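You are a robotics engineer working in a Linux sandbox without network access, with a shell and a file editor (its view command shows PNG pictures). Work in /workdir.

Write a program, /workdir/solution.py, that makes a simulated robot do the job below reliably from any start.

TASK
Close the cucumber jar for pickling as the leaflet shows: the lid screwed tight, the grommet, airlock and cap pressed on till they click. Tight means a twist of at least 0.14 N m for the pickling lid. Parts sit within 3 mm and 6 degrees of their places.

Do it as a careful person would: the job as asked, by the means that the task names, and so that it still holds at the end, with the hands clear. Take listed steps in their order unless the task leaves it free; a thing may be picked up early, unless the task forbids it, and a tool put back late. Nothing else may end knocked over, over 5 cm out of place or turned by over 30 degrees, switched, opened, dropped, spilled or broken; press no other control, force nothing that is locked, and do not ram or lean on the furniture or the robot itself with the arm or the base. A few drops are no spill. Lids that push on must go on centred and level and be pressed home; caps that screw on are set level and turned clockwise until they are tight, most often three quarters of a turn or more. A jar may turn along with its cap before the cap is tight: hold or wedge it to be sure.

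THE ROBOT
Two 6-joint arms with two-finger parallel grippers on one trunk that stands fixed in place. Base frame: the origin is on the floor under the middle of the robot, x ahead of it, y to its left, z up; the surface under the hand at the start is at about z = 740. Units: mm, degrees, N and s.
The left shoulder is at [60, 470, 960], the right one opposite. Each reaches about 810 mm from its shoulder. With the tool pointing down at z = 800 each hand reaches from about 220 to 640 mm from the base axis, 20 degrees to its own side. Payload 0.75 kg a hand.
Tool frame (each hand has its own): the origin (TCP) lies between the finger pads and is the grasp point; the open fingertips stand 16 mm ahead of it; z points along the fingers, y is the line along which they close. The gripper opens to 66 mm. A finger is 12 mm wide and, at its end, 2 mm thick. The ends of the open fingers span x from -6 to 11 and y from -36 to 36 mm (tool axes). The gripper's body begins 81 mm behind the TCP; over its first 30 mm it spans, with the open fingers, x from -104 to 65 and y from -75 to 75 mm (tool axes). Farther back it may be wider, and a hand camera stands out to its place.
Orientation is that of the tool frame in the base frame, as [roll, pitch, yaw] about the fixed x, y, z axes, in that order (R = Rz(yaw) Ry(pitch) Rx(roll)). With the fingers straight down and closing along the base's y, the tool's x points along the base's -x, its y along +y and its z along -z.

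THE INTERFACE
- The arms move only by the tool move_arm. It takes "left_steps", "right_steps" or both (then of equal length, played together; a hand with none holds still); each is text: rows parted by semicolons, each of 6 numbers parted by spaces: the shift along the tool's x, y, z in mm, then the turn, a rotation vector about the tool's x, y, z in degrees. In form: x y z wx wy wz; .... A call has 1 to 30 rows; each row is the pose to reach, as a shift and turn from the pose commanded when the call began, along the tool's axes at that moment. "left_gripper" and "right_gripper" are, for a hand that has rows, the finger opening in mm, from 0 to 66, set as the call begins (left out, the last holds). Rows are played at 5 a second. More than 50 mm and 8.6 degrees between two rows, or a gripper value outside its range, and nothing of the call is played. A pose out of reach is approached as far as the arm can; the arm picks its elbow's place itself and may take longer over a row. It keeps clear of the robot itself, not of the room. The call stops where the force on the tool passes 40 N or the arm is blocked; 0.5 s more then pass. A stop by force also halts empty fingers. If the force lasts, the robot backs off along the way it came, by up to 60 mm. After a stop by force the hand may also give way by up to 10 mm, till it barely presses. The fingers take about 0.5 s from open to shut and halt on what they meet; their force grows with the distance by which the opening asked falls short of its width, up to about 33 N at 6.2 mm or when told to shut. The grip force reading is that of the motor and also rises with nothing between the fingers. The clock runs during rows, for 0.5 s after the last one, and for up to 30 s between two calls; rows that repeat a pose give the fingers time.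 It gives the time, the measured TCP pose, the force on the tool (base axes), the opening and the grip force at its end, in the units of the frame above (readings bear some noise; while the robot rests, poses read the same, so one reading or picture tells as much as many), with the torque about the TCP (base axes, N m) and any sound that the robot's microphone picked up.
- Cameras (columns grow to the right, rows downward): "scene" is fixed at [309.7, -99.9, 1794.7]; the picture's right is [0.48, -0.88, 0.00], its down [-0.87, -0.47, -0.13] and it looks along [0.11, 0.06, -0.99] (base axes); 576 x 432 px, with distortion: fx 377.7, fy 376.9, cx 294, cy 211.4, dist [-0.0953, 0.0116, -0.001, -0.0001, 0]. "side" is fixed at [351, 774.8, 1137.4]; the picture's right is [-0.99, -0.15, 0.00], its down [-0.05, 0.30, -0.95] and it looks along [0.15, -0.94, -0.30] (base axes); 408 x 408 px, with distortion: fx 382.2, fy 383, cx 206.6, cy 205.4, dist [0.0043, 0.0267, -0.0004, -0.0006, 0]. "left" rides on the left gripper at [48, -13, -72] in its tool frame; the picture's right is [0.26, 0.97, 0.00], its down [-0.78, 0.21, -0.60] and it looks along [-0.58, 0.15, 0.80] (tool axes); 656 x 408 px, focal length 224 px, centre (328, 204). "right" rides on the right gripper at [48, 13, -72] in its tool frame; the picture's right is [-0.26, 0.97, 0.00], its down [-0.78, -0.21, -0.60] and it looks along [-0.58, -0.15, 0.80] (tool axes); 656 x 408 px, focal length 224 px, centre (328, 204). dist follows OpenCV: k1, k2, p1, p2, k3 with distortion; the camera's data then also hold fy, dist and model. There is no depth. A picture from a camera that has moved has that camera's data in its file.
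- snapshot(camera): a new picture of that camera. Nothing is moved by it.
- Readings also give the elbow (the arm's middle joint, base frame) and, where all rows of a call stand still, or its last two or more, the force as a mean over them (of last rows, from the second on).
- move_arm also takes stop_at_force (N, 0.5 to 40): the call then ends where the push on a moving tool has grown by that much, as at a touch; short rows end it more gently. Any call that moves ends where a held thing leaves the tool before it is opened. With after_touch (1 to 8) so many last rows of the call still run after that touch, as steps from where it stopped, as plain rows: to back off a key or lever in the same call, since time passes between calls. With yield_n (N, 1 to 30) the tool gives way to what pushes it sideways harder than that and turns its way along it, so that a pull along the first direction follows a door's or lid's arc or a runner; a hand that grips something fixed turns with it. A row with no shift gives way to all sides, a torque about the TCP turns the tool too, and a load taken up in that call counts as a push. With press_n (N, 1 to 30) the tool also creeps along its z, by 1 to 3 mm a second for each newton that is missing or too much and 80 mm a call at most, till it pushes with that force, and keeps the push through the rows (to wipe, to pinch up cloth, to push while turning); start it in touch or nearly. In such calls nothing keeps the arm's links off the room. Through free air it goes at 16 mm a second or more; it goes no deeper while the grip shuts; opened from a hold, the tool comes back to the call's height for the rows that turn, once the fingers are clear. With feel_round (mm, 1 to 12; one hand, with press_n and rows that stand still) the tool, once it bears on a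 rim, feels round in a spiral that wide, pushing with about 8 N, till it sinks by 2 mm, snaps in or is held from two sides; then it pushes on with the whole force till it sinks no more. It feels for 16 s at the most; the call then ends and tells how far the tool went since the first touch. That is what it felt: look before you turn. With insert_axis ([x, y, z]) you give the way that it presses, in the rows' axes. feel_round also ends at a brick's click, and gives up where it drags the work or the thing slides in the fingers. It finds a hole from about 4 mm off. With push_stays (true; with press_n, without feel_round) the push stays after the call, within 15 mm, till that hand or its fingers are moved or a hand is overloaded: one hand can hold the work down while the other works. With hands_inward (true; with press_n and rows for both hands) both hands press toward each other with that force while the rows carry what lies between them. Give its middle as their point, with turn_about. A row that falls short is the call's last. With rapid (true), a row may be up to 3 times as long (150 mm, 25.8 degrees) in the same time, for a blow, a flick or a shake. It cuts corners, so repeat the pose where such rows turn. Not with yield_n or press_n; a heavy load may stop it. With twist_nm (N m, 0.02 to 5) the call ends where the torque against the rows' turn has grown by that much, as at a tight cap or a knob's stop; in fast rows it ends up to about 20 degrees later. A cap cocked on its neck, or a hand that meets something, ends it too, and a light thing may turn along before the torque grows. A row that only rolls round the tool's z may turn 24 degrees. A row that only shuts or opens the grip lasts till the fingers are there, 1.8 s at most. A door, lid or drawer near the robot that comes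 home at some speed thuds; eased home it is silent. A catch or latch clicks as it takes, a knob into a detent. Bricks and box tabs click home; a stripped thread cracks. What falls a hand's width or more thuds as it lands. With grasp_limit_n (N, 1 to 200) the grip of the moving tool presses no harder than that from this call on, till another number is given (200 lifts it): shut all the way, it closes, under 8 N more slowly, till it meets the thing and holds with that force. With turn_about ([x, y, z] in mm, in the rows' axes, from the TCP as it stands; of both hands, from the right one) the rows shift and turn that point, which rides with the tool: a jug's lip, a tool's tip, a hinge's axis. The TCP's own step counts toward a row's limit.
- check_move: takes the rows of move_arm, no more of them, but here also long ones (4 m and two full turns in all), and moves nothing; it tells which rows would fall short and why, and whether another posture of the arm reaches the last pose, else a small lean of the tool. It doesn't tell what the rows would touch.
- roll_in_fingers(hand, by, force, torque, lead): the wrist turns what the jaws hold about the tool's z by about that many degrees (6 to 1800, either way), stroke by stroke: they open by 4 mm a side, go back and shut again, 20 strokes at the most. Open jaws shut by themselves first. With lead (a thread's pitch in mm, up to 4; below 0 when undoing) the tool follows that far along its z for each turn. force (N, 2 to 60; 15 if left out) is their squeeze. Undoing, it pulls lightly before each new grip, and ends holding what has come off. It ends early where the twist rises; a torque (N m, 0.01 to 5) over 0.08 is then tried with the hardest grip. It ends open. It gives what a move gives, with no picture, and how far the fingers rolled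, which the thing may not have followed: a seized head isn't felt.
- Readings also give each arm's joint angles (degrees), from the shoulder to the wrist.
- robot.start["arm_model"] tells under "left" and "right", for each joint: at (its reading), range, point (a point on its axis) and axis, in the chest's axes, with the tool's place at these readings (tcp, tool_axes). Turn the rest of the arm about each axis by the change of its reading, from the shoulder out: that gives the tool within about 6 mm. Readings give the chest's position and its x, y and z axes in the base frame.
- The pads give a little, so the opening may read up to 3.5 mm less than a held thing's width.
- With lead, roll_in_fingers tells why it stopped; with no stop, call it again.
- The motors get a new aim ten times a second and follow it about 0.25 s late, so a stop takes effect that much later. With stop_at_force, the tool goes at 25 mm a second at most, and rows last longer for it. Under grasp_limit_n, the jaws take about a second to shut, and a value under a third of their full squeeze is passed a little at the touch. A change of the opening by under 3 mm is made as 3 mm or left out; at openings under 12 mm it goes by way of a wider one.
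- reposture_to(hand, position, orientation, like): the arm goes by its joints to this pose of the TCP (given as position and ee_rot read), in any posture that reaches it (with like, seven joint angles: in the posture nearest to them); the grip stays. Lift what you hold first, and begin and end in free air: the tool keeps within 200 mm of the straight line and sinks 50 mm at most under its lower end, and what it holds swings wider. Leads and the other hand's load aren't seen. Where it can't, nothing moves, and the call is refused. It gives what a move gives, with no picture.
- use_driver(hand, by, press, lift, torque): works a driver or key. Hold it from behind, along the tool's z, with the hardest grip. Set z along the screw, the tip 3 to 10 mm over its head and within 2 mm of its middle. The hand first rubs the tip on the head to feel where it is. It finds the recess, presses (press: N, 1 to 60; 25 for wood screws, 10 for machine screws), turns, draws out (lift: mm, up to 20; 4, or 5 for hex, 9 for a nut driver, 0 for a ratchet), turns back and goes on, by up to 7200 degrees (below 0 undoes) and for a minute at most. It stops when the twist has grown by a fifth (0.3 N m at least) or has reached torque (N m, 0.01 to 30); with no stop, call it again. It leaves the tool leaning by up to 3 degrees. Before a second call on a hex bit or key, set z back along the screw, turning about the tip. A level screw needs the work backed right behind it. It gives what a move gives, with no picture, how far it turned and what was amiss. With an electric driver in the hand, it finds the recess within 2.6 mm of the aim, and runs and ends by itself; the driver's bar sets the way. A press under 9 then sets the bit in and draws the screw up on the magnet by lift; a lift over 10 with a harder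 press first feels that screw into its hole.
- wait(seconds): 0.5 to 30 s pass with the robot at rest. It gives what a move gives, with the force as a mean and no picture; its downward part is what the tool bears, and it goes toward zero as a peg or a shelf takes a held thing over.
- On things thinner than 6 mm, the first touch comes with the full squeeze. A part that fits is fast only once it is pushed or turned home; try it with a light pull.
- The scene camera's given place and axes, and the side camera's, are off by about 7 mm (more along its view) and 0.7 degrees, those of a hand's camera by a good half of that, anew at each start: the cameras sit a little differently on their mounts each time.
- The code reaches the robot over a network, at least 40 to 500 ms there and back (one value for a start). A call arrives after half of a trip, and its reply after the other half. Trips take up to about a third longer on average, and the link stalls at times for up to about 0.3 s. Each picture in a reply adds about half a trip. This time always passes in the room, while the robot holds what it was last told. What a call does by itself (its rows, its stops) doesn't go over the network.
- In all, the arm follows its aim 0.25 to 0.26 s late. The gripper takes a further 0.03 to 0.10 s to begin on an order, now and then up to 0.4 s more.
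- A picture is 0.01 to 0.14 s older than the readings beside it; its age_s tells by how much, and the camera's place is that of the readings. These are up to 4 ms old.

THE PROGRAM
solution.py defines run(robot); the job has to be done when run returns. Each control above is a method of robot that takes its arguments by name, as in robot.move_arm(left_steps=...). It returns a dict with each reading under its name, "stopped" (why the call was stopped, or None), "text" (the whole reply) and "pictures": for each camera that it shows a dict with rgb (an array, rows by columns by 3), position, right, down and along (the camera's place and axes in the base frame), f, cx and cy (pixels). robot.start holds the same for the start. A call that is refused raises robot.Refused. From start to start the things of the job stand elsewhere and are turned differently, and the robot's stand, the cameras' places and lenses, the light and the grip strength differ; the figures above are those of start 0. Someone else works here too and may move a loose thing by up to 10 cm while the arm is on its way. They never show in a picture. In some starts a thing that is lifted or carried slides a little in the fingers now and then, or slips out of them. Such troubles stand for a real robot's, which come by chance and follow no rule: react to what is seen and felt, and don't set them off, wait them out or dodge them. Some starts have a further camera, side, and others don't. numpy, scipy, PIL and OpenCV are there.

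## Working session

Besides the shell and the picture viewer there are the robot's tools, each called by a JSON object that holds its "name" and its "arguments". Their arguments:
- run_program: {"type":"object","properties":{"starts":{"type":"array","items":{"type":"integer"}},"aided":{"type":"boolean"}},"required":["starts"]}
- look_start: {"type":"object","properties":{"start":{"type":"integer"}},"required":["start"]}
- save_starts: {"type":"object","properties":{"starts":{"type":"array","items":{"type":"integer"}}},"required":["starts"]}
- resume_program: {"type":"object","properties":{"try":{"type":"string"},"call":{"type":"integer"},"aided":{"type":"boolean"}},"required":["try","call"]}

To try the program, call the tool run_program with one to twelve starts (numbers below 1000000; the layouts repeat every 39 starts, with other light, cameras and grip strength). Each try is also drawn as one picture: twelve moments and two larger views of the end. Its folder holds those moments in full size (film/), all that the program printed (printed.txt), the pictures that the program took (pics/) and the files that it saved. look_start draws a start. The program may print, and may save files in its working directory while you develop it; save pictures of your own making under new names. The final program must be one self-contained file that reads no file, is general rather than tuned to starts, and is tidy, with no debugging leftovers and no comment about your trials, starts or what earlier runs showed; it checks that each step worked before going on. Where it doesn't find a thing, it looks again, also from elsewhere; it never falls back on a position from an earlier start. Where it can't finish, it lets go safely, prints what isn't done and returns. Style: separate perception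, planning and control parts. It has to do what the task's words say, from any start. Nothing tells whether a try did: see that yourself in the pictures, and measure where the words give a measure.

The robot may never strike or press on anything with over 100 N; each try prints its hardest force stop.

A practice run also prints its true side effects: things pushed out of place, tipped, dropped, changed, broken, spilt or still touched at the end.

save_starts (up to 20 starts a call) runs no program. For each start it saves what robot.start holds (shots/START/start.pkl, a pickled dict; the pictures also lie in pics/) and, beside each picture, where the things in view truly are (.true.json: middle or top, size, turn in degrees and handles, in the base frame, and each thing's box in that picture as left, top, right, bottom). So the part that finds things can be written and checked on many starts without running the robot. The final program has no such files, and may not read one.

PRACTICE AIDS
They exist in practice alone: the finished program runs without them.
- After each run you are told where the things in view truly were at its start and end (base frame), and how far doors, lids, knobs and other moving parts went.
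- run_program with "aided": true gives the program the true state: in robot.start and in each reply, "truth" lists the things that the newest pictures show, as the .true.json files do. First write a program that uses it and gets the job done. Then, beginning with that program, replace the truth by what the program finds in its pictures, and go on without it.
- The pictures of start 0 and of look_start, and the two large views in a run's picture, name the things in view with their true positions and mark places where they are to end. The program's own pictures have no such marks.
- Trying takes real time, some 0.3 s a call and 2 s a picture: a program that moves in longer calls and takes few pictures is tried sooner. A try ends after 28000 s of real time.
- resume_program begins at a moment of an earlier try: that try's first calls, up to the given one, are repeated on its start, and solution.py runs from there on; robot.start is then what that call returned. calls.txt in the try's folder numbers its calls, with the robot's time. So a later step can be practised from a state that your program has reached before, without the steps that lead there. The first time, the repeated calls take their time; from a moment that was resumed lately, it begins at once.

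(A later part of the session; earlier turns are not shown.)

```bash
cd /workdir && cat dev/src/20_perception.py
```

```text
# =============================================================================================
# Perception: pictures, outlines and the calibration of the arms
# =============================================================================================

# Edges of a finger in the tool frame, y counted outward from its pad, and a hull round it.
FINGER_EDGES = np.array([[16.02, 16.65, -20.0], [7.99, 0.66, 18.51], [-2.04, 0.26, 17.51],
                         [-23.34, 5.92, -45.0]])
FINGER_HULL = np.vstack([FINGER_EDGES, [[18, 20, -24], [20, 34, -28], [22, 44, -45], [22, 6, -50],
                                        [-24, 6, -75], [0, 60, -60]]])
TABLE_GRID = np.stack(np.meshgrid(np.arange(160.0, 780, 4), np.arange(-620.0, 540, 4), [0.0]),
                      axis=-1).reshape(-1, 3)


def gauss_newton(errors, start, mean, stiffness, scale, rounds=2):
    """Robust least squares with a Gaussian prior; errors(x) has one row per measurement."""
    x = np.array(start, float)
    for _ in range(rounds):
        error = errors(x)
        slope = np.stack([errors(x + 1e-3 * step) - error for step in np.eye(len(x))], -1) * 1e3
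        weight = 1 / np.sqrt(1 + np.sum(error**2, axis=1, keepdims=True) / scale**2)
        slope = (slope * weight[..., None]).reshape(-1, len(x))
        information = slope.T @ slope
        x -= np.linalg.solve(information + stiffness,
                             slope.T @ (error * weight).ravel() + stiffness @ (x - mean))
    return x, information


def hand_camera(side):
    """The nominal place and axes of a hand's camera in its tool frame."""
    s = SIDES[side]
    along = unit(np.array([-0.5767, -0.1528 * s, 0.8025]))
    down = unit(np.cross(along, [-0.256 * s, 0.9667, 0.0]))
    return np.array([48.2, 12.8 * s, -72.1]), np.column_stack([np.cross(down, along), down, along])


def both_fingers(points, opening):
    points = points + [0.0, opening / 2, 0.0]
    return np.stack([points, points * [1, -1, 1]])


def sample(image, pixels):
    grid = pixels.reshape(-1, pixels.shape[-2], 2).astype(np.float32)
    parts = [cv2.remap(image, part, None, cv2.INTER_LINEAR, borderMode=cv2.BORDER_CONSTANT)
             for part in np.array_split(grid, len(grid) // 30000 + 1)]
    return np.concatenate(parts).reshape(pixels.shape[:-1] + image.shape[2:])


class View:
    """A picture and where it was taken from; Rig.aim puts in the calibrated pose."""

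    def __init__(self, camera, picture):
        self.camera = camera
        self.q = self.opening = None           # of the arm, if the camera rides on one
        self.image = cv2.GaussianBlur(picture["rgb"].astype(np.float32), (0, 0), 0.6)
        given = np.column_stack([picture["right"], picture["down"], picture["along"]])
        self.given_axes = self.axes = Rotation.from_matrix(given).as_matrix()
        self.given_place = self.place = np.array(picture["position"], float)
        self.given_focal = self.focal = np.array([picture["f"], picture.get("fy", picture["f"])])
        self.centre = np.array([picture["cx"], picture["cy"]]) - 0.5
        self.distortion = picture.get("dist")
        self.wood, self.free, self.cache = None, None, {}

    def without_picture(self):
        view = copy(self)
        view.image, view.free, view.cache = None, None, {}
        return view

    def project(self, points):
        local = (points - self.place) @ self.axes
        flat = np.clip(local[..., :2] / np.maximum(local[..., 2:], 1.0), -20, 20)
        if self.distortion is not None:
            squared = np.minimum(np.sum(flat**2, axis=-1, keepdims=True), 1.5)
            flat = flat * (1 + self.distortion[0] * squared + self.distortion[1] * squared**2)
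        return flat * self.focal + self.centre

    def pixel_size(self, point):
        return max((point - self.place) @ self.axes[:, 2], 20.0) / self.focal[0]

    def tones(self):
        red, green, blue = cv2.split(np.log(self.image + 12))
        return np.dstack([red - green, blue - green, green])

    def likeness(self, colour):
        """For each pixel, how well it fits a range of colour, from 0 to 1."""
        if colour not in self.cache:
            tones = self.tones() - self.wood
            excess = (tones - np.clip(tones, *np.float32(colour))) / np.float32([0.04, 0.05, 0.12])
            self.cache = dict(list(self.cache.items())[-1:])
            self.cache[colour] = np.exp(-0.5 * np.einsum("ijk,ijk->ij", excess, excess))
        return self.cache[colour]

    def paint(self, mask, points):
        """Blanks the convex outline of some points in a mask."""
        if np.min((points - self.place) @ self.axes[:, 2]) > 1:
            hull = cv2.convexHull(np.round(self.project(points)).astype(np.int32))
            cv2.fillConvexPoly(mask, hull, 0)

    def free_of(self, things):
        """The mask of what neither the fingers nor these things hide."""
        mask = self.free.copy()
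        for thing in things:
            rings = thing.hull(24)
            for pair in zip(rings, rings[1:]):
                self.paint(mask, np.vstack(pair))
        return cv2.erode(mask, np.ones((5, 5)), borderValue=0)

    def normals(self, points, tangents):
        """Directions in the picture across lines through these points."""
        return unit(self.project(points + 0.5 * tangents) - self.project(points))[:, ::-1] * [1, -1]

    def edges(self, points, tangents, reach):
        """The edge nearest to each point, within reach pixels: its pixel, normal and strength."""
        pixels, normals = self.project(points), self.normals(points, tangents)
        along = normals[:, ::-1] * [-1, 1]
        offsets = 0.5 * np.arange(-round(2 * reach) - 2, round(2 * reach) + 3)
        line = pixels[:, None] + normals[:, None] * offsets[:, None]
        colours = sum(sample(self.image, line + k * along[:, None]) for k in (-1, 0, 1)) / 3
        slope = np.linalg.norm(colours[:, 2:] - colours[:, :-2], axis=2)
        before, here, after, offsets = slope[:, :-2], slope[:, 1:-1], slope[:, 2:], offsets[2:-2]
        peaks = (here >= before) & (here >= after) & (here > 3)
        best = np.argmax(peaks * here * np.exp(-0.5 * (offsets / reach)**2), axis=1)
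        before, here, after = (a[np.arange(len(best)), best] for a in (before, here, after))
        bend = np.minimum(before - 2 * here + after, -1e-6)
        finer = np.clip(0.25 * (before - after) / bend, -0.3, 0.3)
        found = pixels + normals * (offsets[best] + finer)[:, None]
        return found, normals, peaks.any(axis=1) * np.minimum(here / 15, 1)


def taken_by(camera, views):
    return [view for view in views if view.camera == camera]


def dazzled(views):
    """Whether one camera's pictures are too washed out to work by."""
    return np.mean([view.image.min(axis=2) > 245 for view in views]) > 0.5


def wood_tone(views):
    """The table's colour as one camera shows it; other colours are judged against it."""
    tones = np.vstack([view.tones()[::4, ::4].reshape(-1, 3) for view in views])
    woody = (np.abs(tones[:, 0] - 0.4) < 0.26) & (np.abs(tones[:, 1] + 0.55) < 0.3)
    return np.median(tones[woody], axis=0)


def outline(thing, eye, spacing):
    """Points and tangents of the edges that show from the eye, and which of them are contours."""
    shape = thing.shape
    local = (eye - thing.foot) @ frame_along(thing.axis)
    distance, facing = np.hypot(local[0], local[1]), np.arctan2(local[1], local[0])
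    corners = np.array(shape.profile, float)
    runs = np.roll(corners, -1, axis=0) - corners
    normals = unit(runs[:, ::-1] * [1, -1])
    rows = []

    def circle(radius):
        return np.linspace(0, 2 * np.pi, int(np.clip(2 * np.pi * radius / spacing, 16, 90)), False)

    for i, (radius, height) in enumerate(corners):
        if radius > 0 and not shape.clear:
            angle = circle(radius)
            first, second = (n[0] * (distance * np.cos(angle) - radius) + n[1] * (local[2] - height)
                             > 0 for n in (normals[i - 1], normals[i]))
            shows = first | second if runs[i] @ normals[i - 1] < 0 else first & second
            contour = (first ^ second)[shows]
            rows += [(radius, height, a, 0, 0, c) for a, c in zip(angle[shows], contour)]
        if normals[i, 0] > 0.3:
            taper = normals[i, 1] / normals[i, 0]
            cosine = (radius - taper * (local[2] - height)) / max(distance, 1e-6)
            count = int(min(np.linalg.norm(runs[i]) / spacing, 30)) if abs(cosine) < 1 else 0
            flank = [corners[i] + runs[i] * (k + 0.5) / count for k in range(count)]
            rows += [(*point, sign * np.arccos(cosine), *runs[i], 1)
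                     for point in flank for sign in (-1, 1)]
    for radius, height in shape.rings:
        rows += [(radius, height, a, 0, 0, 1) for a in circle(radius)]
    radius, height, angle, outward, upward, contour = np.array(rows, float).T
    angle = angle + facing
    points = thing.points(radius, height, angle)
    onward = thing.points(radius + 1e-3 * outward, height + 1e-3 * upward,
                          angle + 1e-3 * ((outward == 0) & (upward == 0)))
    shows = np.ones(len(points), bool) if shape.clear else ~hides(thing, points, eye)
    return points[shows], unit(onward - points)[shows], contour[shows] > 0


def hides(thing, points, eye):
    """Whether the thing itself lies between each of its points and the eye."""
    shape = thing.shape
    section = np.zeros((int(shape.height * 4) + 9, int(shape.radius * 4) + 9), np.float32)
    cv2.fillPoly(section, [np.round(np.array(shape.profile) * 4 + [0, 4]).astype(np.int32)], 1)
    steps = np.arange(1, np.hypot(shape.height, 2 * shape.radius), 1.2)[:, None]
    rays = (points - thing.foot)[:, None] + unit(eye - points)[:, None] * steps
    height = rays @ thing.axis
    radius = np.sqrt(np.maximum(np.sum(rays**2, axis=-1) - height**2, 0))
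    inside = sample(cv2.erode(section, np.ones((3, 3))), np.stack([radius, height + 1], -1) * 4)
    return inside.max(axis=1) > 0.5


def skin(thing):
    """Points spread evenly just inside the part's surface."""
    corners = np.array(thing.shape.profile, float)
    area = np.linalg.norm(np.diff(corners, axis=0), axis=1) * (corners[1:, 0] + corners[:-1, 0])
    share = np.r_[0, np.cumsum(area + 1e-6)] / area.sum()
    where = (np.arange(40) + 0.5) / 40
    radius, height = (np.interp(where, share, column) for column in corners.T)
    return thing.points(0.85 * radius, height, 2.4 * np.arange(40))


def surround(thing):
    """A level ring of points a little outside the part."""
    hull = thing.hull().reshape(-1, 3) - thing.middle
    angle = np.linspace(0, 2 * np.pi, 20, endpoint=False)
    ways = np.column_stack([np.cos(angle), np.sin(angle), 0 * angle])
    support = hull[np.argmax(hull @ ways.T, axis=0)] * [1, 1, 0]
    return thing.middle + support + ways * (7 + 0.3 * np.ptp(hull[:, 2]))


def table_scores(view, thing, shifts):
    """How well the part, shifted over the table, fits the colours of a view; NaN where unseen."""
    def mean(points, *colours):
        pixels = view.project(points + shifts[:, None])
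        free = sample(view.free, pixels)
        total = np.where(free.mean(axis=1) > 0.6, free.sum(axis=1), np.nan)
        return [np.sum(free * sample(view.likeness(c), pixels), axis=1) / total for c in colours]

    inside, = mean(skin(thing), thing.shape.colour)
    alike, wood = mean(surround(thing), thing.shape.colour, WOOD_COLOUR)
    return inside * np.minimum(wood / 0.45, 1) - alike


def search_table(views, poses, taken=()):
    """Shifts these poses of a part from the origin all over the table, judging them by colour.

    Gives the best pose and its mean score in the views.
    """
    start, shape = poses[0], poses[0].shape
    votes, voters = np.zeros((2, len(TABLE_GRID)))
    for view in views:
        pixels = view.project(start.middle + TABLE_GRID)[:, None]
        width = int(shape.radius / view.pixel_size(np.array([400, 0, TABLE_Z]))) // 2 * 2 + 3
        patches = cv2.blur(view.likeness(shape.colour), (min(width, 31),) * 2)
        near_wood = cv2.blur(view.likeness(WOOD_COLOUR), (min(4 * width, 99),) * 2) > 0.15
        votes += sample(patches * near_wood * view.free, pixels)[:, 0]
        voters += sample(view.free, pixels)[:, 0]
    hopeful = votes > 0.25 * voters + 0.03 * len(views)
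    for other in taken:
        hopeful &= np.linalg.norm((TABLE_GRID - other.middle)[:, :2], axis=1) > other.shape.radius
    shifts = TABLE_GRID[hopeful]
    best = (None, 0.0)
    for thing in poses if len(shifts) else ():
        scores = np.array([table_scores(view, thing, shifts) for view in views])
        scores = np.nansum(scores, axis=0) / (np.isfinite(scores).sum(axis=0) + 0.1 * len(views))
        if scores.max() > best[1]:
            best = (thing.moved(shifts[np.argmax(scores)]), scores.max())
    return best


@dataclass(frozen=True)
class Fit:
    """A part's pose as one view shows it."""
    thing: Thing
    support: float             # share of the visible contour that lies on an edge
    visible: float             # share of the contour that is in sight
    length: int                # how many points of the contour are in sight
    colour: float              # share of what is in sight that has the part's colour
    surprise: float            # the squared distance from the guess, in likely errors
    information: np.ndarray    # of the middle's place, from the edges alone

    @property
    def good(self):
        return self.support > 0.55 and self.support * self.visible > 0.2 and self.colour > 0.3

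    def evidence(self):
        """Grows with the edges that this pose explains, for telling unlike poses apart."""
        return (self.support - 0.42) * self.length

    def merit(self):
        return self.good + self.support + 0.3 * self.colour - 0.005 * self.surprise


def displaced(points, middle, moves):
    """Points shifted and turned about a middle, by one move (mm, degrees) or each of many."""
    turns = np.swapaxes(turn(moves[..., 3:]), -1, -2)
    return middle + moves[..., None, :3] + (points - middle) @ turns


class Matcher:
    """Matches a part's outline to a view.

    Each row of spread is one likely error of the guess; x tells how much there is of each.
    """

    def __init__(self, view, guess, spread, cover):
        self.view, self.guess, self.spread = view, guess, spread
        self.free = view.free_of(cover)
        self.pixel = view.pixel_size(guess.middle)
        self.colour = view.likeness(guess.shape.colour)

    def posed(self, x):
        guess = self.guess
        foot, tip = displaced(np.array([guess.foot, guess.at(1.0)]), guess.middle, x @ self.spread)
        return Thing(guess.shape, foot, tip - foot)

    def mean_in_sight(self, values, pixels):
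        seen = sample(self.free, pixels)
        return np.sum(seen * values, axis=1) / (seen.sum(axis=1) + 5)

    def merits(self, thing, moves, reach):
        """For each move, how much the picture changes across the contour, within reach pixels."""
        view = self.view
        points, tangents, contour = outline(thing, view.place, max(3 * self.pixel, 2))
        points, tangents = points[contour], tangents[contour]
        across = reach * view.normals(points, tangents)
        pixels = view.project(displaced(points, thing.middle, moves))

        def change(image):
            return sample(image, pixels + across) - sample(image, pixels - across)

        merit = np.minimum(np.linalg.norm(change(view.image), axis=-1) / (10 + 8 * reach), 1)
        if not thing.shape.clear:
            merit += np.abs(change(self.colour))
        body = view.project(displaced(skin(thing), thing.middle, moves))
        return (self.mean_in_sight(merit, pixels)
                + min(reach / 3, 1) * self.mean_in_sight(sample(self.colour, body), body))

    def search(self):
        """The x that does best among random ones, drawn from ever narrower ranges."""
        x, random = np.zeros(len(self.spread)), np.random.default_rng(0)
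        doubt = np.linalg.norm(self.spread[:, :3], axis=1).max() / self.pixel
        breadth, lengths = 1.5, np.linspace(0, 1, 300)[:, None]**0.5
        for reach in [r for r in (12, 6, 3, 1.5) if r < 0.7 * doubt] + [0.8, 0.8]:
            steps = random.normal(size=(300, len(x))) * lengths * breadth
            merit = self.merits(self.posed(x), steps @ self.spread, reach)
            merit -= 0.005 * np.sum((x + steps)**2, axis=1)
            x = x + steps[np.argsort(merit)[-3:]].mean(axis=0)
            breadth = min(0.6 * breadth, 2 * reach / doubt)
        return x

    def refine(self, x):
        """The fit that comes of drawing the outline from x to the edges nearest to it."""
        view, shape = self.view, self.guess.shape
        for reach in (1, 1) if shape.clear else (2.5, 1.5, 1.5):
            thing = self.posed(x)
            points, tangents, contour = outline(thing, view.place, 2.5 * self.pixel)
            sight = sample(self.free, view.project(points)[None])[0] > 0.9
            found, normals, strength = view.edges(points, tangents, reach)
            weight = sight * strength * np.where(contour, 1, 0.5)
            weight *= 3 / np.sqrt(max(weight.sum() / 25, 1))
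            scale = weight.max() + 1e-6

            def errors(move):
                miss = view.project(displaced(points, thing.middle, move)) - found
                return (weight * np.sum(miss * normals, axis=1))[:, None]

            step, _ = gauss_newton(lambda change: errors(change @ self.spread), 0 * x, -x,
                                   np.eye(len(x)), 0.3 * reach * scale)
            x = x + step
        _, information = gauss_newton(errors, step @ self.spread, 0, np.eye(6), 0.5 * scale, 1)
        thing = self.posed(x)
        return Fit(thing, *self.support(thing), self.tint(thing), x @ x, information[:3, :3])

    def tint(self, thing):
        """The share in the part's colour of its body, or of its top if a clear wall pales it."""
        points = skin(thing)
        pixels = self.view.project(points[np.argsort(-points[:, 2])])[None]
        seen, alike = sample(self.free, pixels)[0], sample(self.colour, pixels)[0]
        return max(seen[:n] @ alike[:n] / max(seen[:n].sum(), 3) for n in (8, len(points)))

    def support(self, thing):
        """The share of the contour in sight that lies on an edge, and how much is in sight."""
        points, tangents, contour = outline(thing, self.view.place, 2.5 * self.pixel)
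        points, tangents = points[contour], tangents[contour]
        pixels, slack = self.view.project(points), max(0.9, thing.shape.haze / self.pixel)
        sight = sample(self.free, pixels[None])[0] > 0.9
        found, _, strength = self.view.edges(points, tangents, slack + 0.6)
        close = np.linalg.norm(found - pixels, axis=1) < slack
        borne_out = np.sum(sight * close * np.minimum(2 * strength, 1))
        return borne_out / max(sight.sum(), 8), sight.mean(), sight.sum()


def fit_outline(view, guess, spread, cover=()):
    """The better of two fits: the one nearest to the guess, and the one that a search finds."""
    matcher = Matcher(view, guess, spread, cover)
    return max(map(matcher.refine, (np.zeros(len(spread)), matcher.search())), key=Fit.merit)


def agreed_pose(views, starts):
    """The pose that two views both bear out best, or None; each start is a guess and a spread."""
    options = []
    for (guess, spread), (first, second) in product(starts, (views, views[::-1])):
        fit = fit_outline(first, guess, spread)
        if fit.good:
            check = fit_outline(second, fit.thing, spread_of(1, 1.2, 1.5))
            if check.good and fit.support + check.support > 1.4:
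                options.append((fit.merit() + check.merit(), check.thing))
    return max(options, key=lambda option: option[0], default=(0, None))[1]


def stem_contrast(view, airlock):
    """How much bluer the picture is on the airlock's stem than beside it; 0 if out of sight."""
    stem = airlock.at(np.arange(3.0, 18, 2)[:, None])
    across = 10 * unit(np.cross(airlock.axis, airlock.foot - view.place))
    pixels = view.project(np.array([stem, stem + across, stem - across]))
    red, _, blue = np.moveaxis(np.log(sample(view.image, pixels) + 12), -1, 0)
    on, *beside = np.mean(blue - red, axis=1)
    return (on - max(beside)) * (sample(view.free, pixels).min() > 0.5)


def spread_of(level=0.0, height=0.0, lean=0.0, heading=0.0):
    """Likely errors of a pose in the room, in mm and degrees."""
    rows = np.diag([level, level, height, lean, lean, heading]).astype(float)
    return rows[rows.any(axis=1)]


def spread_in_grip(thing, pinch, closing, doubt):
    """Likely errors of a held part's pose: it sinks between the pads, and swivels about them."""
    level = unit(np.cross(closing, UP))
    ways = np.array([np.cross(closing, level), level, closing])
    turns = ways * np.array([[0.5], [0.5], [1.5 * doubt]])
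    shifts = ways * np.array([[doubt], [0.3 + 0.25 * doubt], [0.3]])
    return np.block([[shifts, 0 * ways],
                     [np.cross(np.radians(turns), thing.middle - pinch), turns]])


@dataclass
class Sighting:
    """Where a camera saw a landmark, in the camera's own frame."""
    view: View
    landmark: int
    point: np.ndarray
    root: np.ndarray           # turns an error of the point into units of its scatter


class Rig:
    """What is known of the errors of the arms and cameras, refined by every sighting.

    Each camera has 16 values: 6 joint offsets, the shift of its arm's base, the shift and turn
    on its mount, and the error of its focal length in percent.
    """
    HAND_DOUBT = np.array([0.8, 0.35, 0.35, 2.5, 2.5, 2.5, 6, 6, 4, 3.3, 3.3, 3.3, .3, .3, .3, .4])
    FIXED_DOUBT = np.array([1e-3] * 9 + [9, 9, 9, 0.7, 0.7, 0.7, 0.5])

    def __init__(self):
        self.forget()

    def forget(self):
        doubts = {"left": self.HAND_DOUBT, "right": self.HAND_DOUBT, "scene": self.FIXED_DOUBT}
        self.values = {camera: np.zeros(16) for camera in doubts}
        self.priors = {camera: (np.zeros(16), np.diag(doubt**-2.0))
                       for camera, doubt in doubts.items()}
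        self.wood, self.landmarks, self.sightings = {}, [], []

    def chain(self, side, q):
        """The true elbow, wrist, TCP and tool axes at these readings."""
        *points, axes = arm_chain(side, q + self.values[side][:6])
        return *(point + self.values[side][6:9] for point in points), axes

    def tool(self, side, q):
        return self.chain(side, q)[2:]

    def joints(self, side, tcp, axes):
        """The readings at which the tool truly has this pose."""
        return arm_joints(side, tcp - self.values[side][6:9], axes) - self.values[side][:6]

    def mount(self, side, values=None):
        values = self.values[side] if values is None else values
        place, axes = hand_camera(side)
        return place + values[9:12], turn(values[12:15]) @ axes

    def camera_poses(self, views, values):
        camera = views[0].camera
        if camera not in SIDES:
            return (np.array([view.given_place for view in views]) + values[9:12],
                    turn(values[12:15]) @ np.array([view.given_axes for view in views]))
        _, _, tcp, tool = arm_chain(camera, np.array([view.q for view in views]) + values[:6])
        place, axes = self.mount(camera, values)
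        return tcp + values[6:9] + tool @ place, tool @ axes

    def aim(self, view):
        """Gives a view its calibrated pose, its reference colour and the mask of the fingers."""
        values = self.values[view.camera]
        (view.place,), (view.axes,) = self.camera_poses([view], values)
        view.focal = view.given_focal * (1 + values[15] / 100)
        view.wood = self.wood[view.camera]
        view.free = np.ones(view.image.shape[:2], np.float32)
        if view.camera in SIDES:
            tcp, axes = self.tool(view.camera, view.q)
            for hull in both_fingers(FINGER_HULL, view.opening):
                view.paint(view.free, tcp + hull @ axes.T)
        return view

    def learn_mount(self, views):
        """Finds how a hand's camera sits on its mount from the edges of the open fingers."""
        side, view = views[0].camera, copy(views[0])
        view.image = np.mean([v.image for v in views], axis=0)
        runs = np.diff(FINGER_EDGES, axis=0)
        picks = [(i, t) for i, line in enumerate(((.1, .93, 20), (.25, .75, 8), (.06, .9, 26)))
                 for t in np.linspace(*line)]
        points = np.array([FINGER_EDGES[i] + t * runs[i] for i, t in picks])
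        points = both_fingers(points, view.opening).reshape(-1, 3)
        tangents = both_fingers(unit(runs[[i for i, _ in picks]]), 0).reshape(-1, 3)

        def pixels(values):
            view.place, view.axes = self.mount(side, values)
            view.focal = view.given_focal * (1 + values[15] / 100)
            return view.project(points)

        values = np.zeros(16)
        outward = unit(pixels(values) - view.project(points + tangents))[:, ::-1] * [-1, 1]
        outward *= np.repeat([2.5, -2.5], len(picks))[:, None]
        span = np.arange(-11.0, 12)
        shifts = np.stack(np.meshgrid(span, span, np.arange(-10.5, 11, 1.5)), -1).reshape(-1, 1, 3)
        light, trial = np.log(view.image.max(axis=2) + 20), view.project(points - shifts)
        steps = sample(light, trial + outward) - sample(light, trial - outward)
        values[9:12] = shifts[np.argmax(np.abs(steps.mean(axis=1))), 0]
        mean, stiffness = self.priors[side]
        for reach in (5, 3, 2, 2):
            pixels(values)
            found, normals, strength = view.edges(points, tangents, reach)
            values, information = gauss_newton(
                lambda x: (1.5 * strength * np.sum((pixels(x) - found) * normals, axis=1))[:, None],
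                values, mean, stiffness, reach / 3)
        self.values[side], self.priors[side] = values, (values, stiffness + information)

    def add_landmark(self, point):
        self.landmarks.append(np.array(point, float))
        return len(self.landmarks) - 1

    def add_sighting(self, view, landmark, thing, information=None):
        ray = thing.middle - view.place
        pixel = view.pixel_size(thing.middle)
        along = np.outer(unit(ray), unit(ray))
        depth = 0.5 + 0.4 * pixel * np.linalg.norm(ray) / thing.shape.radius
        if information is None:
            scatter = (2 + pixel)**2 * np.eye(3) + (0.2 * np.linalg.norm(ray))**2 * along
        else:
            scatter = (np.linalg.inv(information + 1e-4 * np.eye(3))
                       + (0.2 + 0.2 * pixel)**2 * np.eye(3) + depth**2 * along)
        root = np.linalg.cholesky(np.linalg.inv(view.axes.T @ scatter @ view.axes)).T
        point = ray @ view.axes * np.r_[view.focal / view.given_focal, 1]
        self.sightings.append(Sighting(view.without_picture(), landmark, point, root))

    def adjust(self, scales=(2.5,)):
        """Refits the errors and the landmarks to all sightings."""
        cameras = list(self.values)
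        groups = [[s for s in self.sightings if s.view.camera == camera] for camera in cameras]
        heights = np.array(self.landmarks)[:, 2]
        size = 16 * len(cameras)

        def errors(x):
            marks, rows = np.column_stack([x[size:].reshape(-1, 2), heights]), []
            for group, values in zip(groups, x[:size].reshape(-1, 16)):
                if group:
                    places, axes = self.camera_poses([s.view for s in group], values)
                    rays = marks[[s.landmark for s in group]] - places
                    local = np.einsum("ni,nij->nj", rays, axes)
                    local[:, :2] *= 1 + values[15] / 100
                    misses = local - [s.point for s in group]
                    rows.append(np.einsum("nij,nj->ni", [s.root for s in group], misses))
            return np.vstack(rows)

        marks = np.array(self.landmarks)[:, :2].ravel()
        x = np.concatenate([*self.values.values(), marks])
        means, stiffnesses = zip(*(self.priors[camera] for camera in cameras))
        mean = np.concatenate([*means, marks])
        stiffness = block_diag(*stiffnesses, 1e-4 * np.eye(len(marks)))
        for scale in scales:
            x, _ = gauss_newton(errors, x, mean, stiffness, scale)
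        self.values = dict(zip(cameras, x[:size].reshape(-1, 16)))
        self.landmarks = list(np.column_stack([x[size:].reshape(-1, 2), heights]))
```

```bash
cd /workdir && cat dev/src/45_skills.py
```

```text
# Poses of the left hand for looking round: TCP, heading, tilt and sideways lean.
SURVEY = (((260, 200, 1060), 0, -5, 0), ((430, 190, 1050), 25, -12, -14),
          ((440, 300, 1040), 10, -6, 14), ((380, 400, 1050), 85, 12, 10),
          ((290, 300, 1070), 55, -15, -14))
PARKED = ((300, 540, 1110), 10, 0, 0)
MID_TABLE = np.array([380.0, 0.0, 0.0])


def posture(side, tcp, heading, tilt, lean, lift=0.0):
    s = SIDES[side]
    axes = hand_axes(s * heading, tilt) @ about(0, s * lean)
    return arm_joints(side, np.array(tcp) * [1.0, -s, 1.0] + lift * UP, axes)


class Skills:
    """Looking, carrying and feeling, with one arm at a time while the other one is parked."""

    def __init__(self, robot):
        self.body, self.world = Body(robot), World()
        self.planner, self.rig = Planner(self.world), self.world.rig
        self.views = {}            # the newest view of each camera
        self.working = None        # the arm that is not parked
        self.hold = None           # the stance in which a part is held

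    # ---- Moving

    @property
    def arm(self):
        return self.body.arms[self.working]

    def load_of(self, side):
        """The part in a hand, in its tool frame."""
        return self.hold.held if self.hold and self.hold.side == side else None

    @property
    def load(self):
        return self.load_of(self.working)

    def tool(self):
        return self.rig.tool(self.working, self.arm.q)

    def feel(self):
        """Checks after a move that the load is still held and that the arm has met nothing."""
        if self.hold and self.body.arms[self.hold.side].opening < 2 * self.hold.grip.radius - 8:
            side = self.hold.side
            lost = self.hold.held.carried(*self.rig.tool(side, self.body.arms[side].q))
            self.hold = None
            if not self.world.over_jar(lost):
                self.world.put(table_poses(lost.shape, lost.shape.leans, lost.middle)[0])
            raise Trouble(f"the {lost.shape.name} has slipped out of the fingers")
        if self.body.leaning:
            raise Trouble("the arm has touched something")

    def go(self, side, q, opening=None):
        """Moves an arm on a clear way to these joint angles; an empty hand takes this opening."""
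        if side != self.working:
            self.park()
        self.working = side
        opening = None if self.load else opening
        width = max(opening or 0, self.arm.opening)
        self.body.travel({side: self.planner.route(side, self.arm.q, q, width, self.load)}, opening)
        self.feel()

    def park(self):
        if self.working:
            self.go(self.working, posture(self.working, *PARKED))
        self.working = None

    def slide(self, stance, thing, end):
        """Moves the tool straight up or down to a height over its stance on a thing."""
        start = self.offset(stance, thing, stance.pinch)[2]
        rises = np.linspace(start, end, int(abs(end - start) / 20) + 2)[1:]
        self.body.travel({stance.side: self.planner.joints(stance, thing, rises)})
        self.feel()

    def back_off(self):
        """Takes the working hand up and away from whatever it is at, empty fingers opened."""
        if not self.working:
            return
        self.body.relax(self.working)
        if not self.load and self.arm.squeeze > 1.5:
            self.body.grip(self.working, min(self.arm.opening + 12, WIDE_OPEN))
        tcp, axes = self.tool()
        for way in (UP, -axes[:, 2]):
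            path = self.rig.joints(self.working, tcp + np.outer([20, 40, 60], way), axes)
            if np.isfinite(awkwardness(path)).all() and np.abs(path - self.arm.q).max() < 40:
                self.body.travel({self.working: path})
                return

    def offset(self, stance, thing, point):
        """How far a point of the tool is from where the stance on the thing has it."""
        return -self.body.miss(stance.side, self.planner.joints(stance, thing), point)

    def step(self, stance, thing, point, height, **options):
        """One short move of a point of the tool toward a height over its place."""
        self.body.nudge(stance.side, self.planner.joints(stance, thing, height), point, **options)
        self.feel()
        return self.offset(stance, thing, point)

    def centre(self, stance, thing, point, height):
        for _ in range(8):
            if level_length(self.offset(stance, thing, point)) < 0.7:
                return
            self.step(stance, thing, point, height)

    def feel_down(self, stance, thing, point, lowest, gate=-np.inf):
        """Lowers a point of the tool toward its place; tells whether it came to bear on something.

        The gate is the height of a narrow opening: there it is centred anew and goes in gently.
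        """
        offset, free, patience = self.offset(stance, thing, point), self.arm.force[2], 6
        for _ in range(40):
            height = offset[2]
            if height < lowest:
                break
            gap = height - gate
            if -1 < gap < 6 and level_length(offset) > 1 and patience:
                stride, patience = min(0.4, gap - 2), patience - 1
            else:
                stride = np.clip((min(gap, height) if gap > -4 else height) - 4.5, 3.5, 12)
            offset = self.step(stance, thing, point, max(height - stride, lowest - 1.5))
            stuck = height - offset[2] < 0.5 * stride
            if self.body.slipping or self.arm.force[2] > max(free, 1) + (2.5 if stuck else 6):
                return True
            if not stuck or stride < 1:
                free = max(free, self.arm.force[2])
        return False

    # ---- Looking

    def view(self, camera):
        self.views[camera] = self.rig.aim(self.body.picture(camera))
        return self.views[camera]

    def survey(self):
        """Looks round with both hands, calibrates the arms and finds what is on the table."""
        world, views = self.world, []
        for lift in (0.0, 50.0):
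            for pose in SURVEY + (PARKED,):
                self.body.travel({side: [posture(side, *pose, lift)] for side in SIDES})
                views += map(self.body.picture, ["scene"] if pose is PARKED else SIDES)
            world.hands = [side for side in SIDES if not dazzled(taken_by(side, views))]
            views = [view for view in views if view.camera in world.hands + ["scene"]]
            if world.calibrate(views):
                break
        else:
            raise Trouble("too few parts are in sight to calibrate the cameras")
        self.views = {view.camera: view for view in views}
        for shape in (JAR,) + PARTS:
            if shape not in world.things:
                if thing := world.search(table_poses(shape, shape.leans[:1]), views):
                    world.put(thing)
        found = find_leaflet(self.views["scene"], world.others()), find_block(views, world.others())
        world.obstacles = list(filter(None, found))

    def sweep(self, poses, views):
        """Yields where a part in one of these poses seems to be, from more and more places."""
        if views and (thing := self.world.search(poses, views)):
            yield thing
        sides = [side for side in self.world.hands if not self.load_of(side)]
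        for side, pose in product(sorted(sides, key=lambda side: side != self.working), SURVEY):
            options = np.array([posture(side, *pose, lift) for lift in (0.0, 40.0, 80.0)])
            options = options[np.isfinite(awkwardness(options))]
            options = options[self.planner.clearance(side, options, WIDE_OPEN) > 25]
            if len(options):
                self.go(side, options[0], WIDE_OPEN)
                views = views + [self.view(side)]
                if len(views) > 1 and (thing := self.world.search(poses, views)):
                    yield thing
        self.park()
        if thing := self.world.search(poses, [self.view("scene")] + views):
            yield thing

    def look(self, thing, side=None, q=None, opening=None, slants=HIGH):
        """A view of a thing from a hand near these joint angles, or near where it is."""
        side, q = side or self.working, self.arm.q if q is None else q
        load = self.load_of(side)
        width = self.body.arms[side].opening if load or not opening else opening
        q = self.planner.outlook(self.views[side], q, thing, width, load, slants)
        self.go(side, q, opening)
        return self.view(side)

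    def look_down(self, thing):
        """A view of a thing from straight above, from an empty hand if one gets there."""
        top = max(other.hull()[..., 2].max() for other in [thing, *self.world.others()]
                  if level_length(other.middle - thing.middle) < 60)
        options = []
        for side, inward in product(self.world.hands, (0.0, 0.2, 0.4, 0.7)):
            load = self.load_of(side)
            height = top + 70 + (load.shape.height / 2 if load else 0)
            point = (1 - inward) * thing.middle * LEVEL + inward * MID_TABLE + height * UP
            cost, q = self.planner.over(side, point, load)
            cost += 3 * (side != self.working) + 15 * bool(load) + 60 * inward
            options.append((cost, side, q))
        cost, side, q = min(options, key=lambda option: option[0])
        if not np.isfinite(cost):
            raise Trouble(f"neither hand gets over the {thing.shape.name}")
        return self.look(thing, side, q, WIDE_OPEN, STEEP)

    def measure(self, shape, view):
        """Finds a part on the table anew in a close view, which also refines the calibration."""
        world, known = self.world, self.world.things[shape]
        fits = world.fit_either_way([view], known, spread_of(4, 1, 0, 4 * known.lying), 0.15)
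        if not (fits and (fit := fits[0]).good):
            return False
        if np.linalg.norm(fit.thing.foot - known.foot) > 3:
            world.put(fit.thing)
        world.sight(view, list(world.marks), 1.5)
        world.adjust([view])
        known = world.things[shape] if shape in world.marks else fit.thing
        fit = world.fit(view, known, spread_of(2, 0.5, 0, 2 * known.lying))
        if fit and fit.good:
            world.things[shape] = fit.thing
        return True

    def track(self, view, doubt=3.0, shape=None):
        """Finds the jar anew in a view, by its anchor or this part.

        Tells whether that was seen, or gives None where too much of it is hidden to tell.
        """
        known = self.world.things[shape or self.world.anchor]
        fit = self.world.fit(view, known, spread_of(doubt, 0.7), self.load)
        if not (fit and fit.good):
            return False if fit and fit.visible > 0.4 else None
        hazy = known.shape is JAR and self.load
        if not hazy or level_length(fit.thing.foot - known.foot) > 4:
            self.world.move_stack(fit.thing)
        return True

    def find_jar(self):
        """Looks at the jar from above, after searching the table for it if it has been moved."""
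        world = self.world
        if JAR in world.things and self.track(self.look_down(world.things[world.anchor]), 4):
            return
        shape = LID if LID in world.stack else JAR
        height = world.things[LID].foot[2] if shape is LID else TABLE_Z
        for thing in self.sweep([Thing(shape, height * UP)], []):
            world.move_stack(thing)
            if self.track(self.look_down(world.things[world.anchor]), 5):
                return
        raise Trouble("the jar is nowhere to be seen")

    def find(self, shape):
        """Finds a part on the table however it lies, looking first where it last was."""
        world = self.world
        views = [self.look_down(world.things[shape])] if shape in world.things else []
        for thing in self.sweep(table_poses(shape, shape.leans), views):
            world.put(thing)
            close = [self.look_down(thing), self.look(thing, slants=OBLIQUE)]
            if thing := world.identify(thing, close):
                world.put(thing)
                return
        world.remove(shape)
        raise Trouble(f"the {shape.name} is nowhere to be seen")

    def watch_load(self, view, closely=False):
        """Looks at the part in hand and takes note if it has slid between the fingers.

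        Only a close watch heeds small shifts, and a part that the grip has put out of shape.
        """
        tcp, axes = self.tool()
        expected = self.load.carried(tcp, axes)
        squashed = max(2 * self.hold.grip.radius - self.arm.opening - 1, 0)
        if expected.shape is GROMMET and not closely:
            return

        def fitted(doubt):
            pinch = tcp + axes @ self.hold.pinch
            return fit_outline(view, expected, spread_in_grip(expected, pinch, axes[:, 1], doubt))

        still = fitted(0.4)
        moved = still if still.support > 0.88 else max(fitted(2.0), fitted(6.0), key=Fit.merit)
        slid = (np.linalg.norm(moved.thing.foot - expected.foot) > 2 + squashed
                or angle_between(moved.thing.axis, expected.axis) > 3 + squashed)
        if slid and moved.good and moved.support > max(0.72, still.support + 0.1):
            self.hold = replace(self.hold, held=moved.thing.seen_from(tcp, axes))
        elif closely and still.support > 0.7:
            self.hold = replace(self.hold, held=still.thing.seen_from(tcp, axes))
        elif still.support < 0.45 and still.visible > 0.3 and expected.shape is not GROMMET:
            raise Trouble(f"the {expected.shape.name} is no longer in the fingers as it was taken")

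    # ---- Handling

    def close_on(self, stance, thing):
        grip = stance.grip
        for _ in range(5):
            offset = self.step(stance, thing, stance.pinch, 0.0, height_weight=1.5)
            if np.linalg.norm(offset) < 1.5 or self.arm.force[2] > 10:
                break
        if np.linalg.norm(offset) > 5:
            raise Trouble(f"the fingers do not get round the {thing.shape.name}")
        self.body.grip(stance.side, 0, 4 if grip.force > 8 else 9, grasp_limit_n=grip.force)
        if not -7 < self.arm.opening - 2 * grip.radius < 2.5:
            raise Trouble(f"the fingers did not close on the {thing.shape.name}")

    def grasp(self, stance, thing):
        """Shuts the fingers on a part, which then counts as held and centred between them."""
        self.close_on(stance, thing)
        held, height = thing.seen_from(*self.tool()), stance.grip.height
        axis = unit(held.axis * [1, 0, 1])
        held = Thing(thing.shape, held.at(height) * [1, 0, 1] - height * axis, axis)
        self.hold = replace(stance, held=held)
        self.world.remove(thing.shape)

    def pick(self, stance):
        """Takes a part from where it lies and lifts it."""
        shape, side, world = stance.held.shape, stance.side, self.world
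        known = world.things[shape]
        hover = self.planner.joints(stance, known, HOVER)
        view = self.look(known, side, hover, stance.grip.opening)
        seen, thing = self.measure(shape, view), world.things[shape]
        if (not seen or level_length(thing.middle - known.middle) > 20
                or angle_between(thing.axis, known.axis) > 20):
            raise Trouble(f"the {shape.name} is not where it was")
        hover = self.planner.joints(stance, thing, HOVER)
        if not np.abs(hover - self.arm.q).max() < 2:
            self.go(side, hover)
        self.slide(stance, thing, 7)
        fit = world.fit(self.view(side), thing, spread_of(1.5, 0.7, 0, 1.5 * thing.lying))
        if not (fit and fit.good):
            raise Trouble(f"the {shape.name} is not between the fingers")
        self.grasp(stance, fit.thing)
        self.slide(stance, fit.thing, HOVER)
        self.watch_load(self.view(side))

    def let_go(self, stance, thing, rise):
        """Opens the fingers from a part that rests in this pose, and takes the hand up."""
        self.hold = None
        self.body.grip(stance.side, stance.grip.opening)
        if self.arm.opening < stance.grip.opening - 4:
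            self.body.grip(stance.side, stance.grip.opening, 4)
        if self.arm.opening < stance.grip.opening - 4:     # wedged in an opening
            self.body.grip(stance.side, max(self.arm.opening - 4, 0))
        self.world.put(thing)
        self.slide(stance, thing, rise)

    def set_down(self, rest, doubt=0.0):
        """Leaves the part in hand on the table; doubt is how much lower it may hang than known."""
        rise = max(HOVER, doubt + 25)
        stance = self.planner.headed(self.hold, rest, rise)
        if not np.isfinite(stance.cost):
            raise Trouble(f"the {rest.shape.name} cannot be set down there")
        self.go(stance.side, self.planner.joints(stance, rest, rise))
        self.slide(stance, rest, doubt + 6)
        self.feel_down(stance, rest, stance.pinch, -5.0)
        self.body.relax(stance.side)
        self.let_go(stance, rest.moved(self.offset(stance, rest, stance.pinch) * LEVEL), rise)

    def put_aside(self):
        """Sets the part in hand down wherever that is easiest, however it hangs in the fingers."""
        shape = self.hold.held.shape
        doubt = 0.8 * shape.height
        rests = self.planner.rests(shape, lying=True)
        if not rests:
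            raise Trouble(f"there is no room to set the {shape.name} down")
        costs = [self.planner.headed(self.hold, rest, doubt + 25).cost + 50 * rest.lying
                 for rest in rests]
        self.set_down(rests[np.argmin(costs)], doubt)
```

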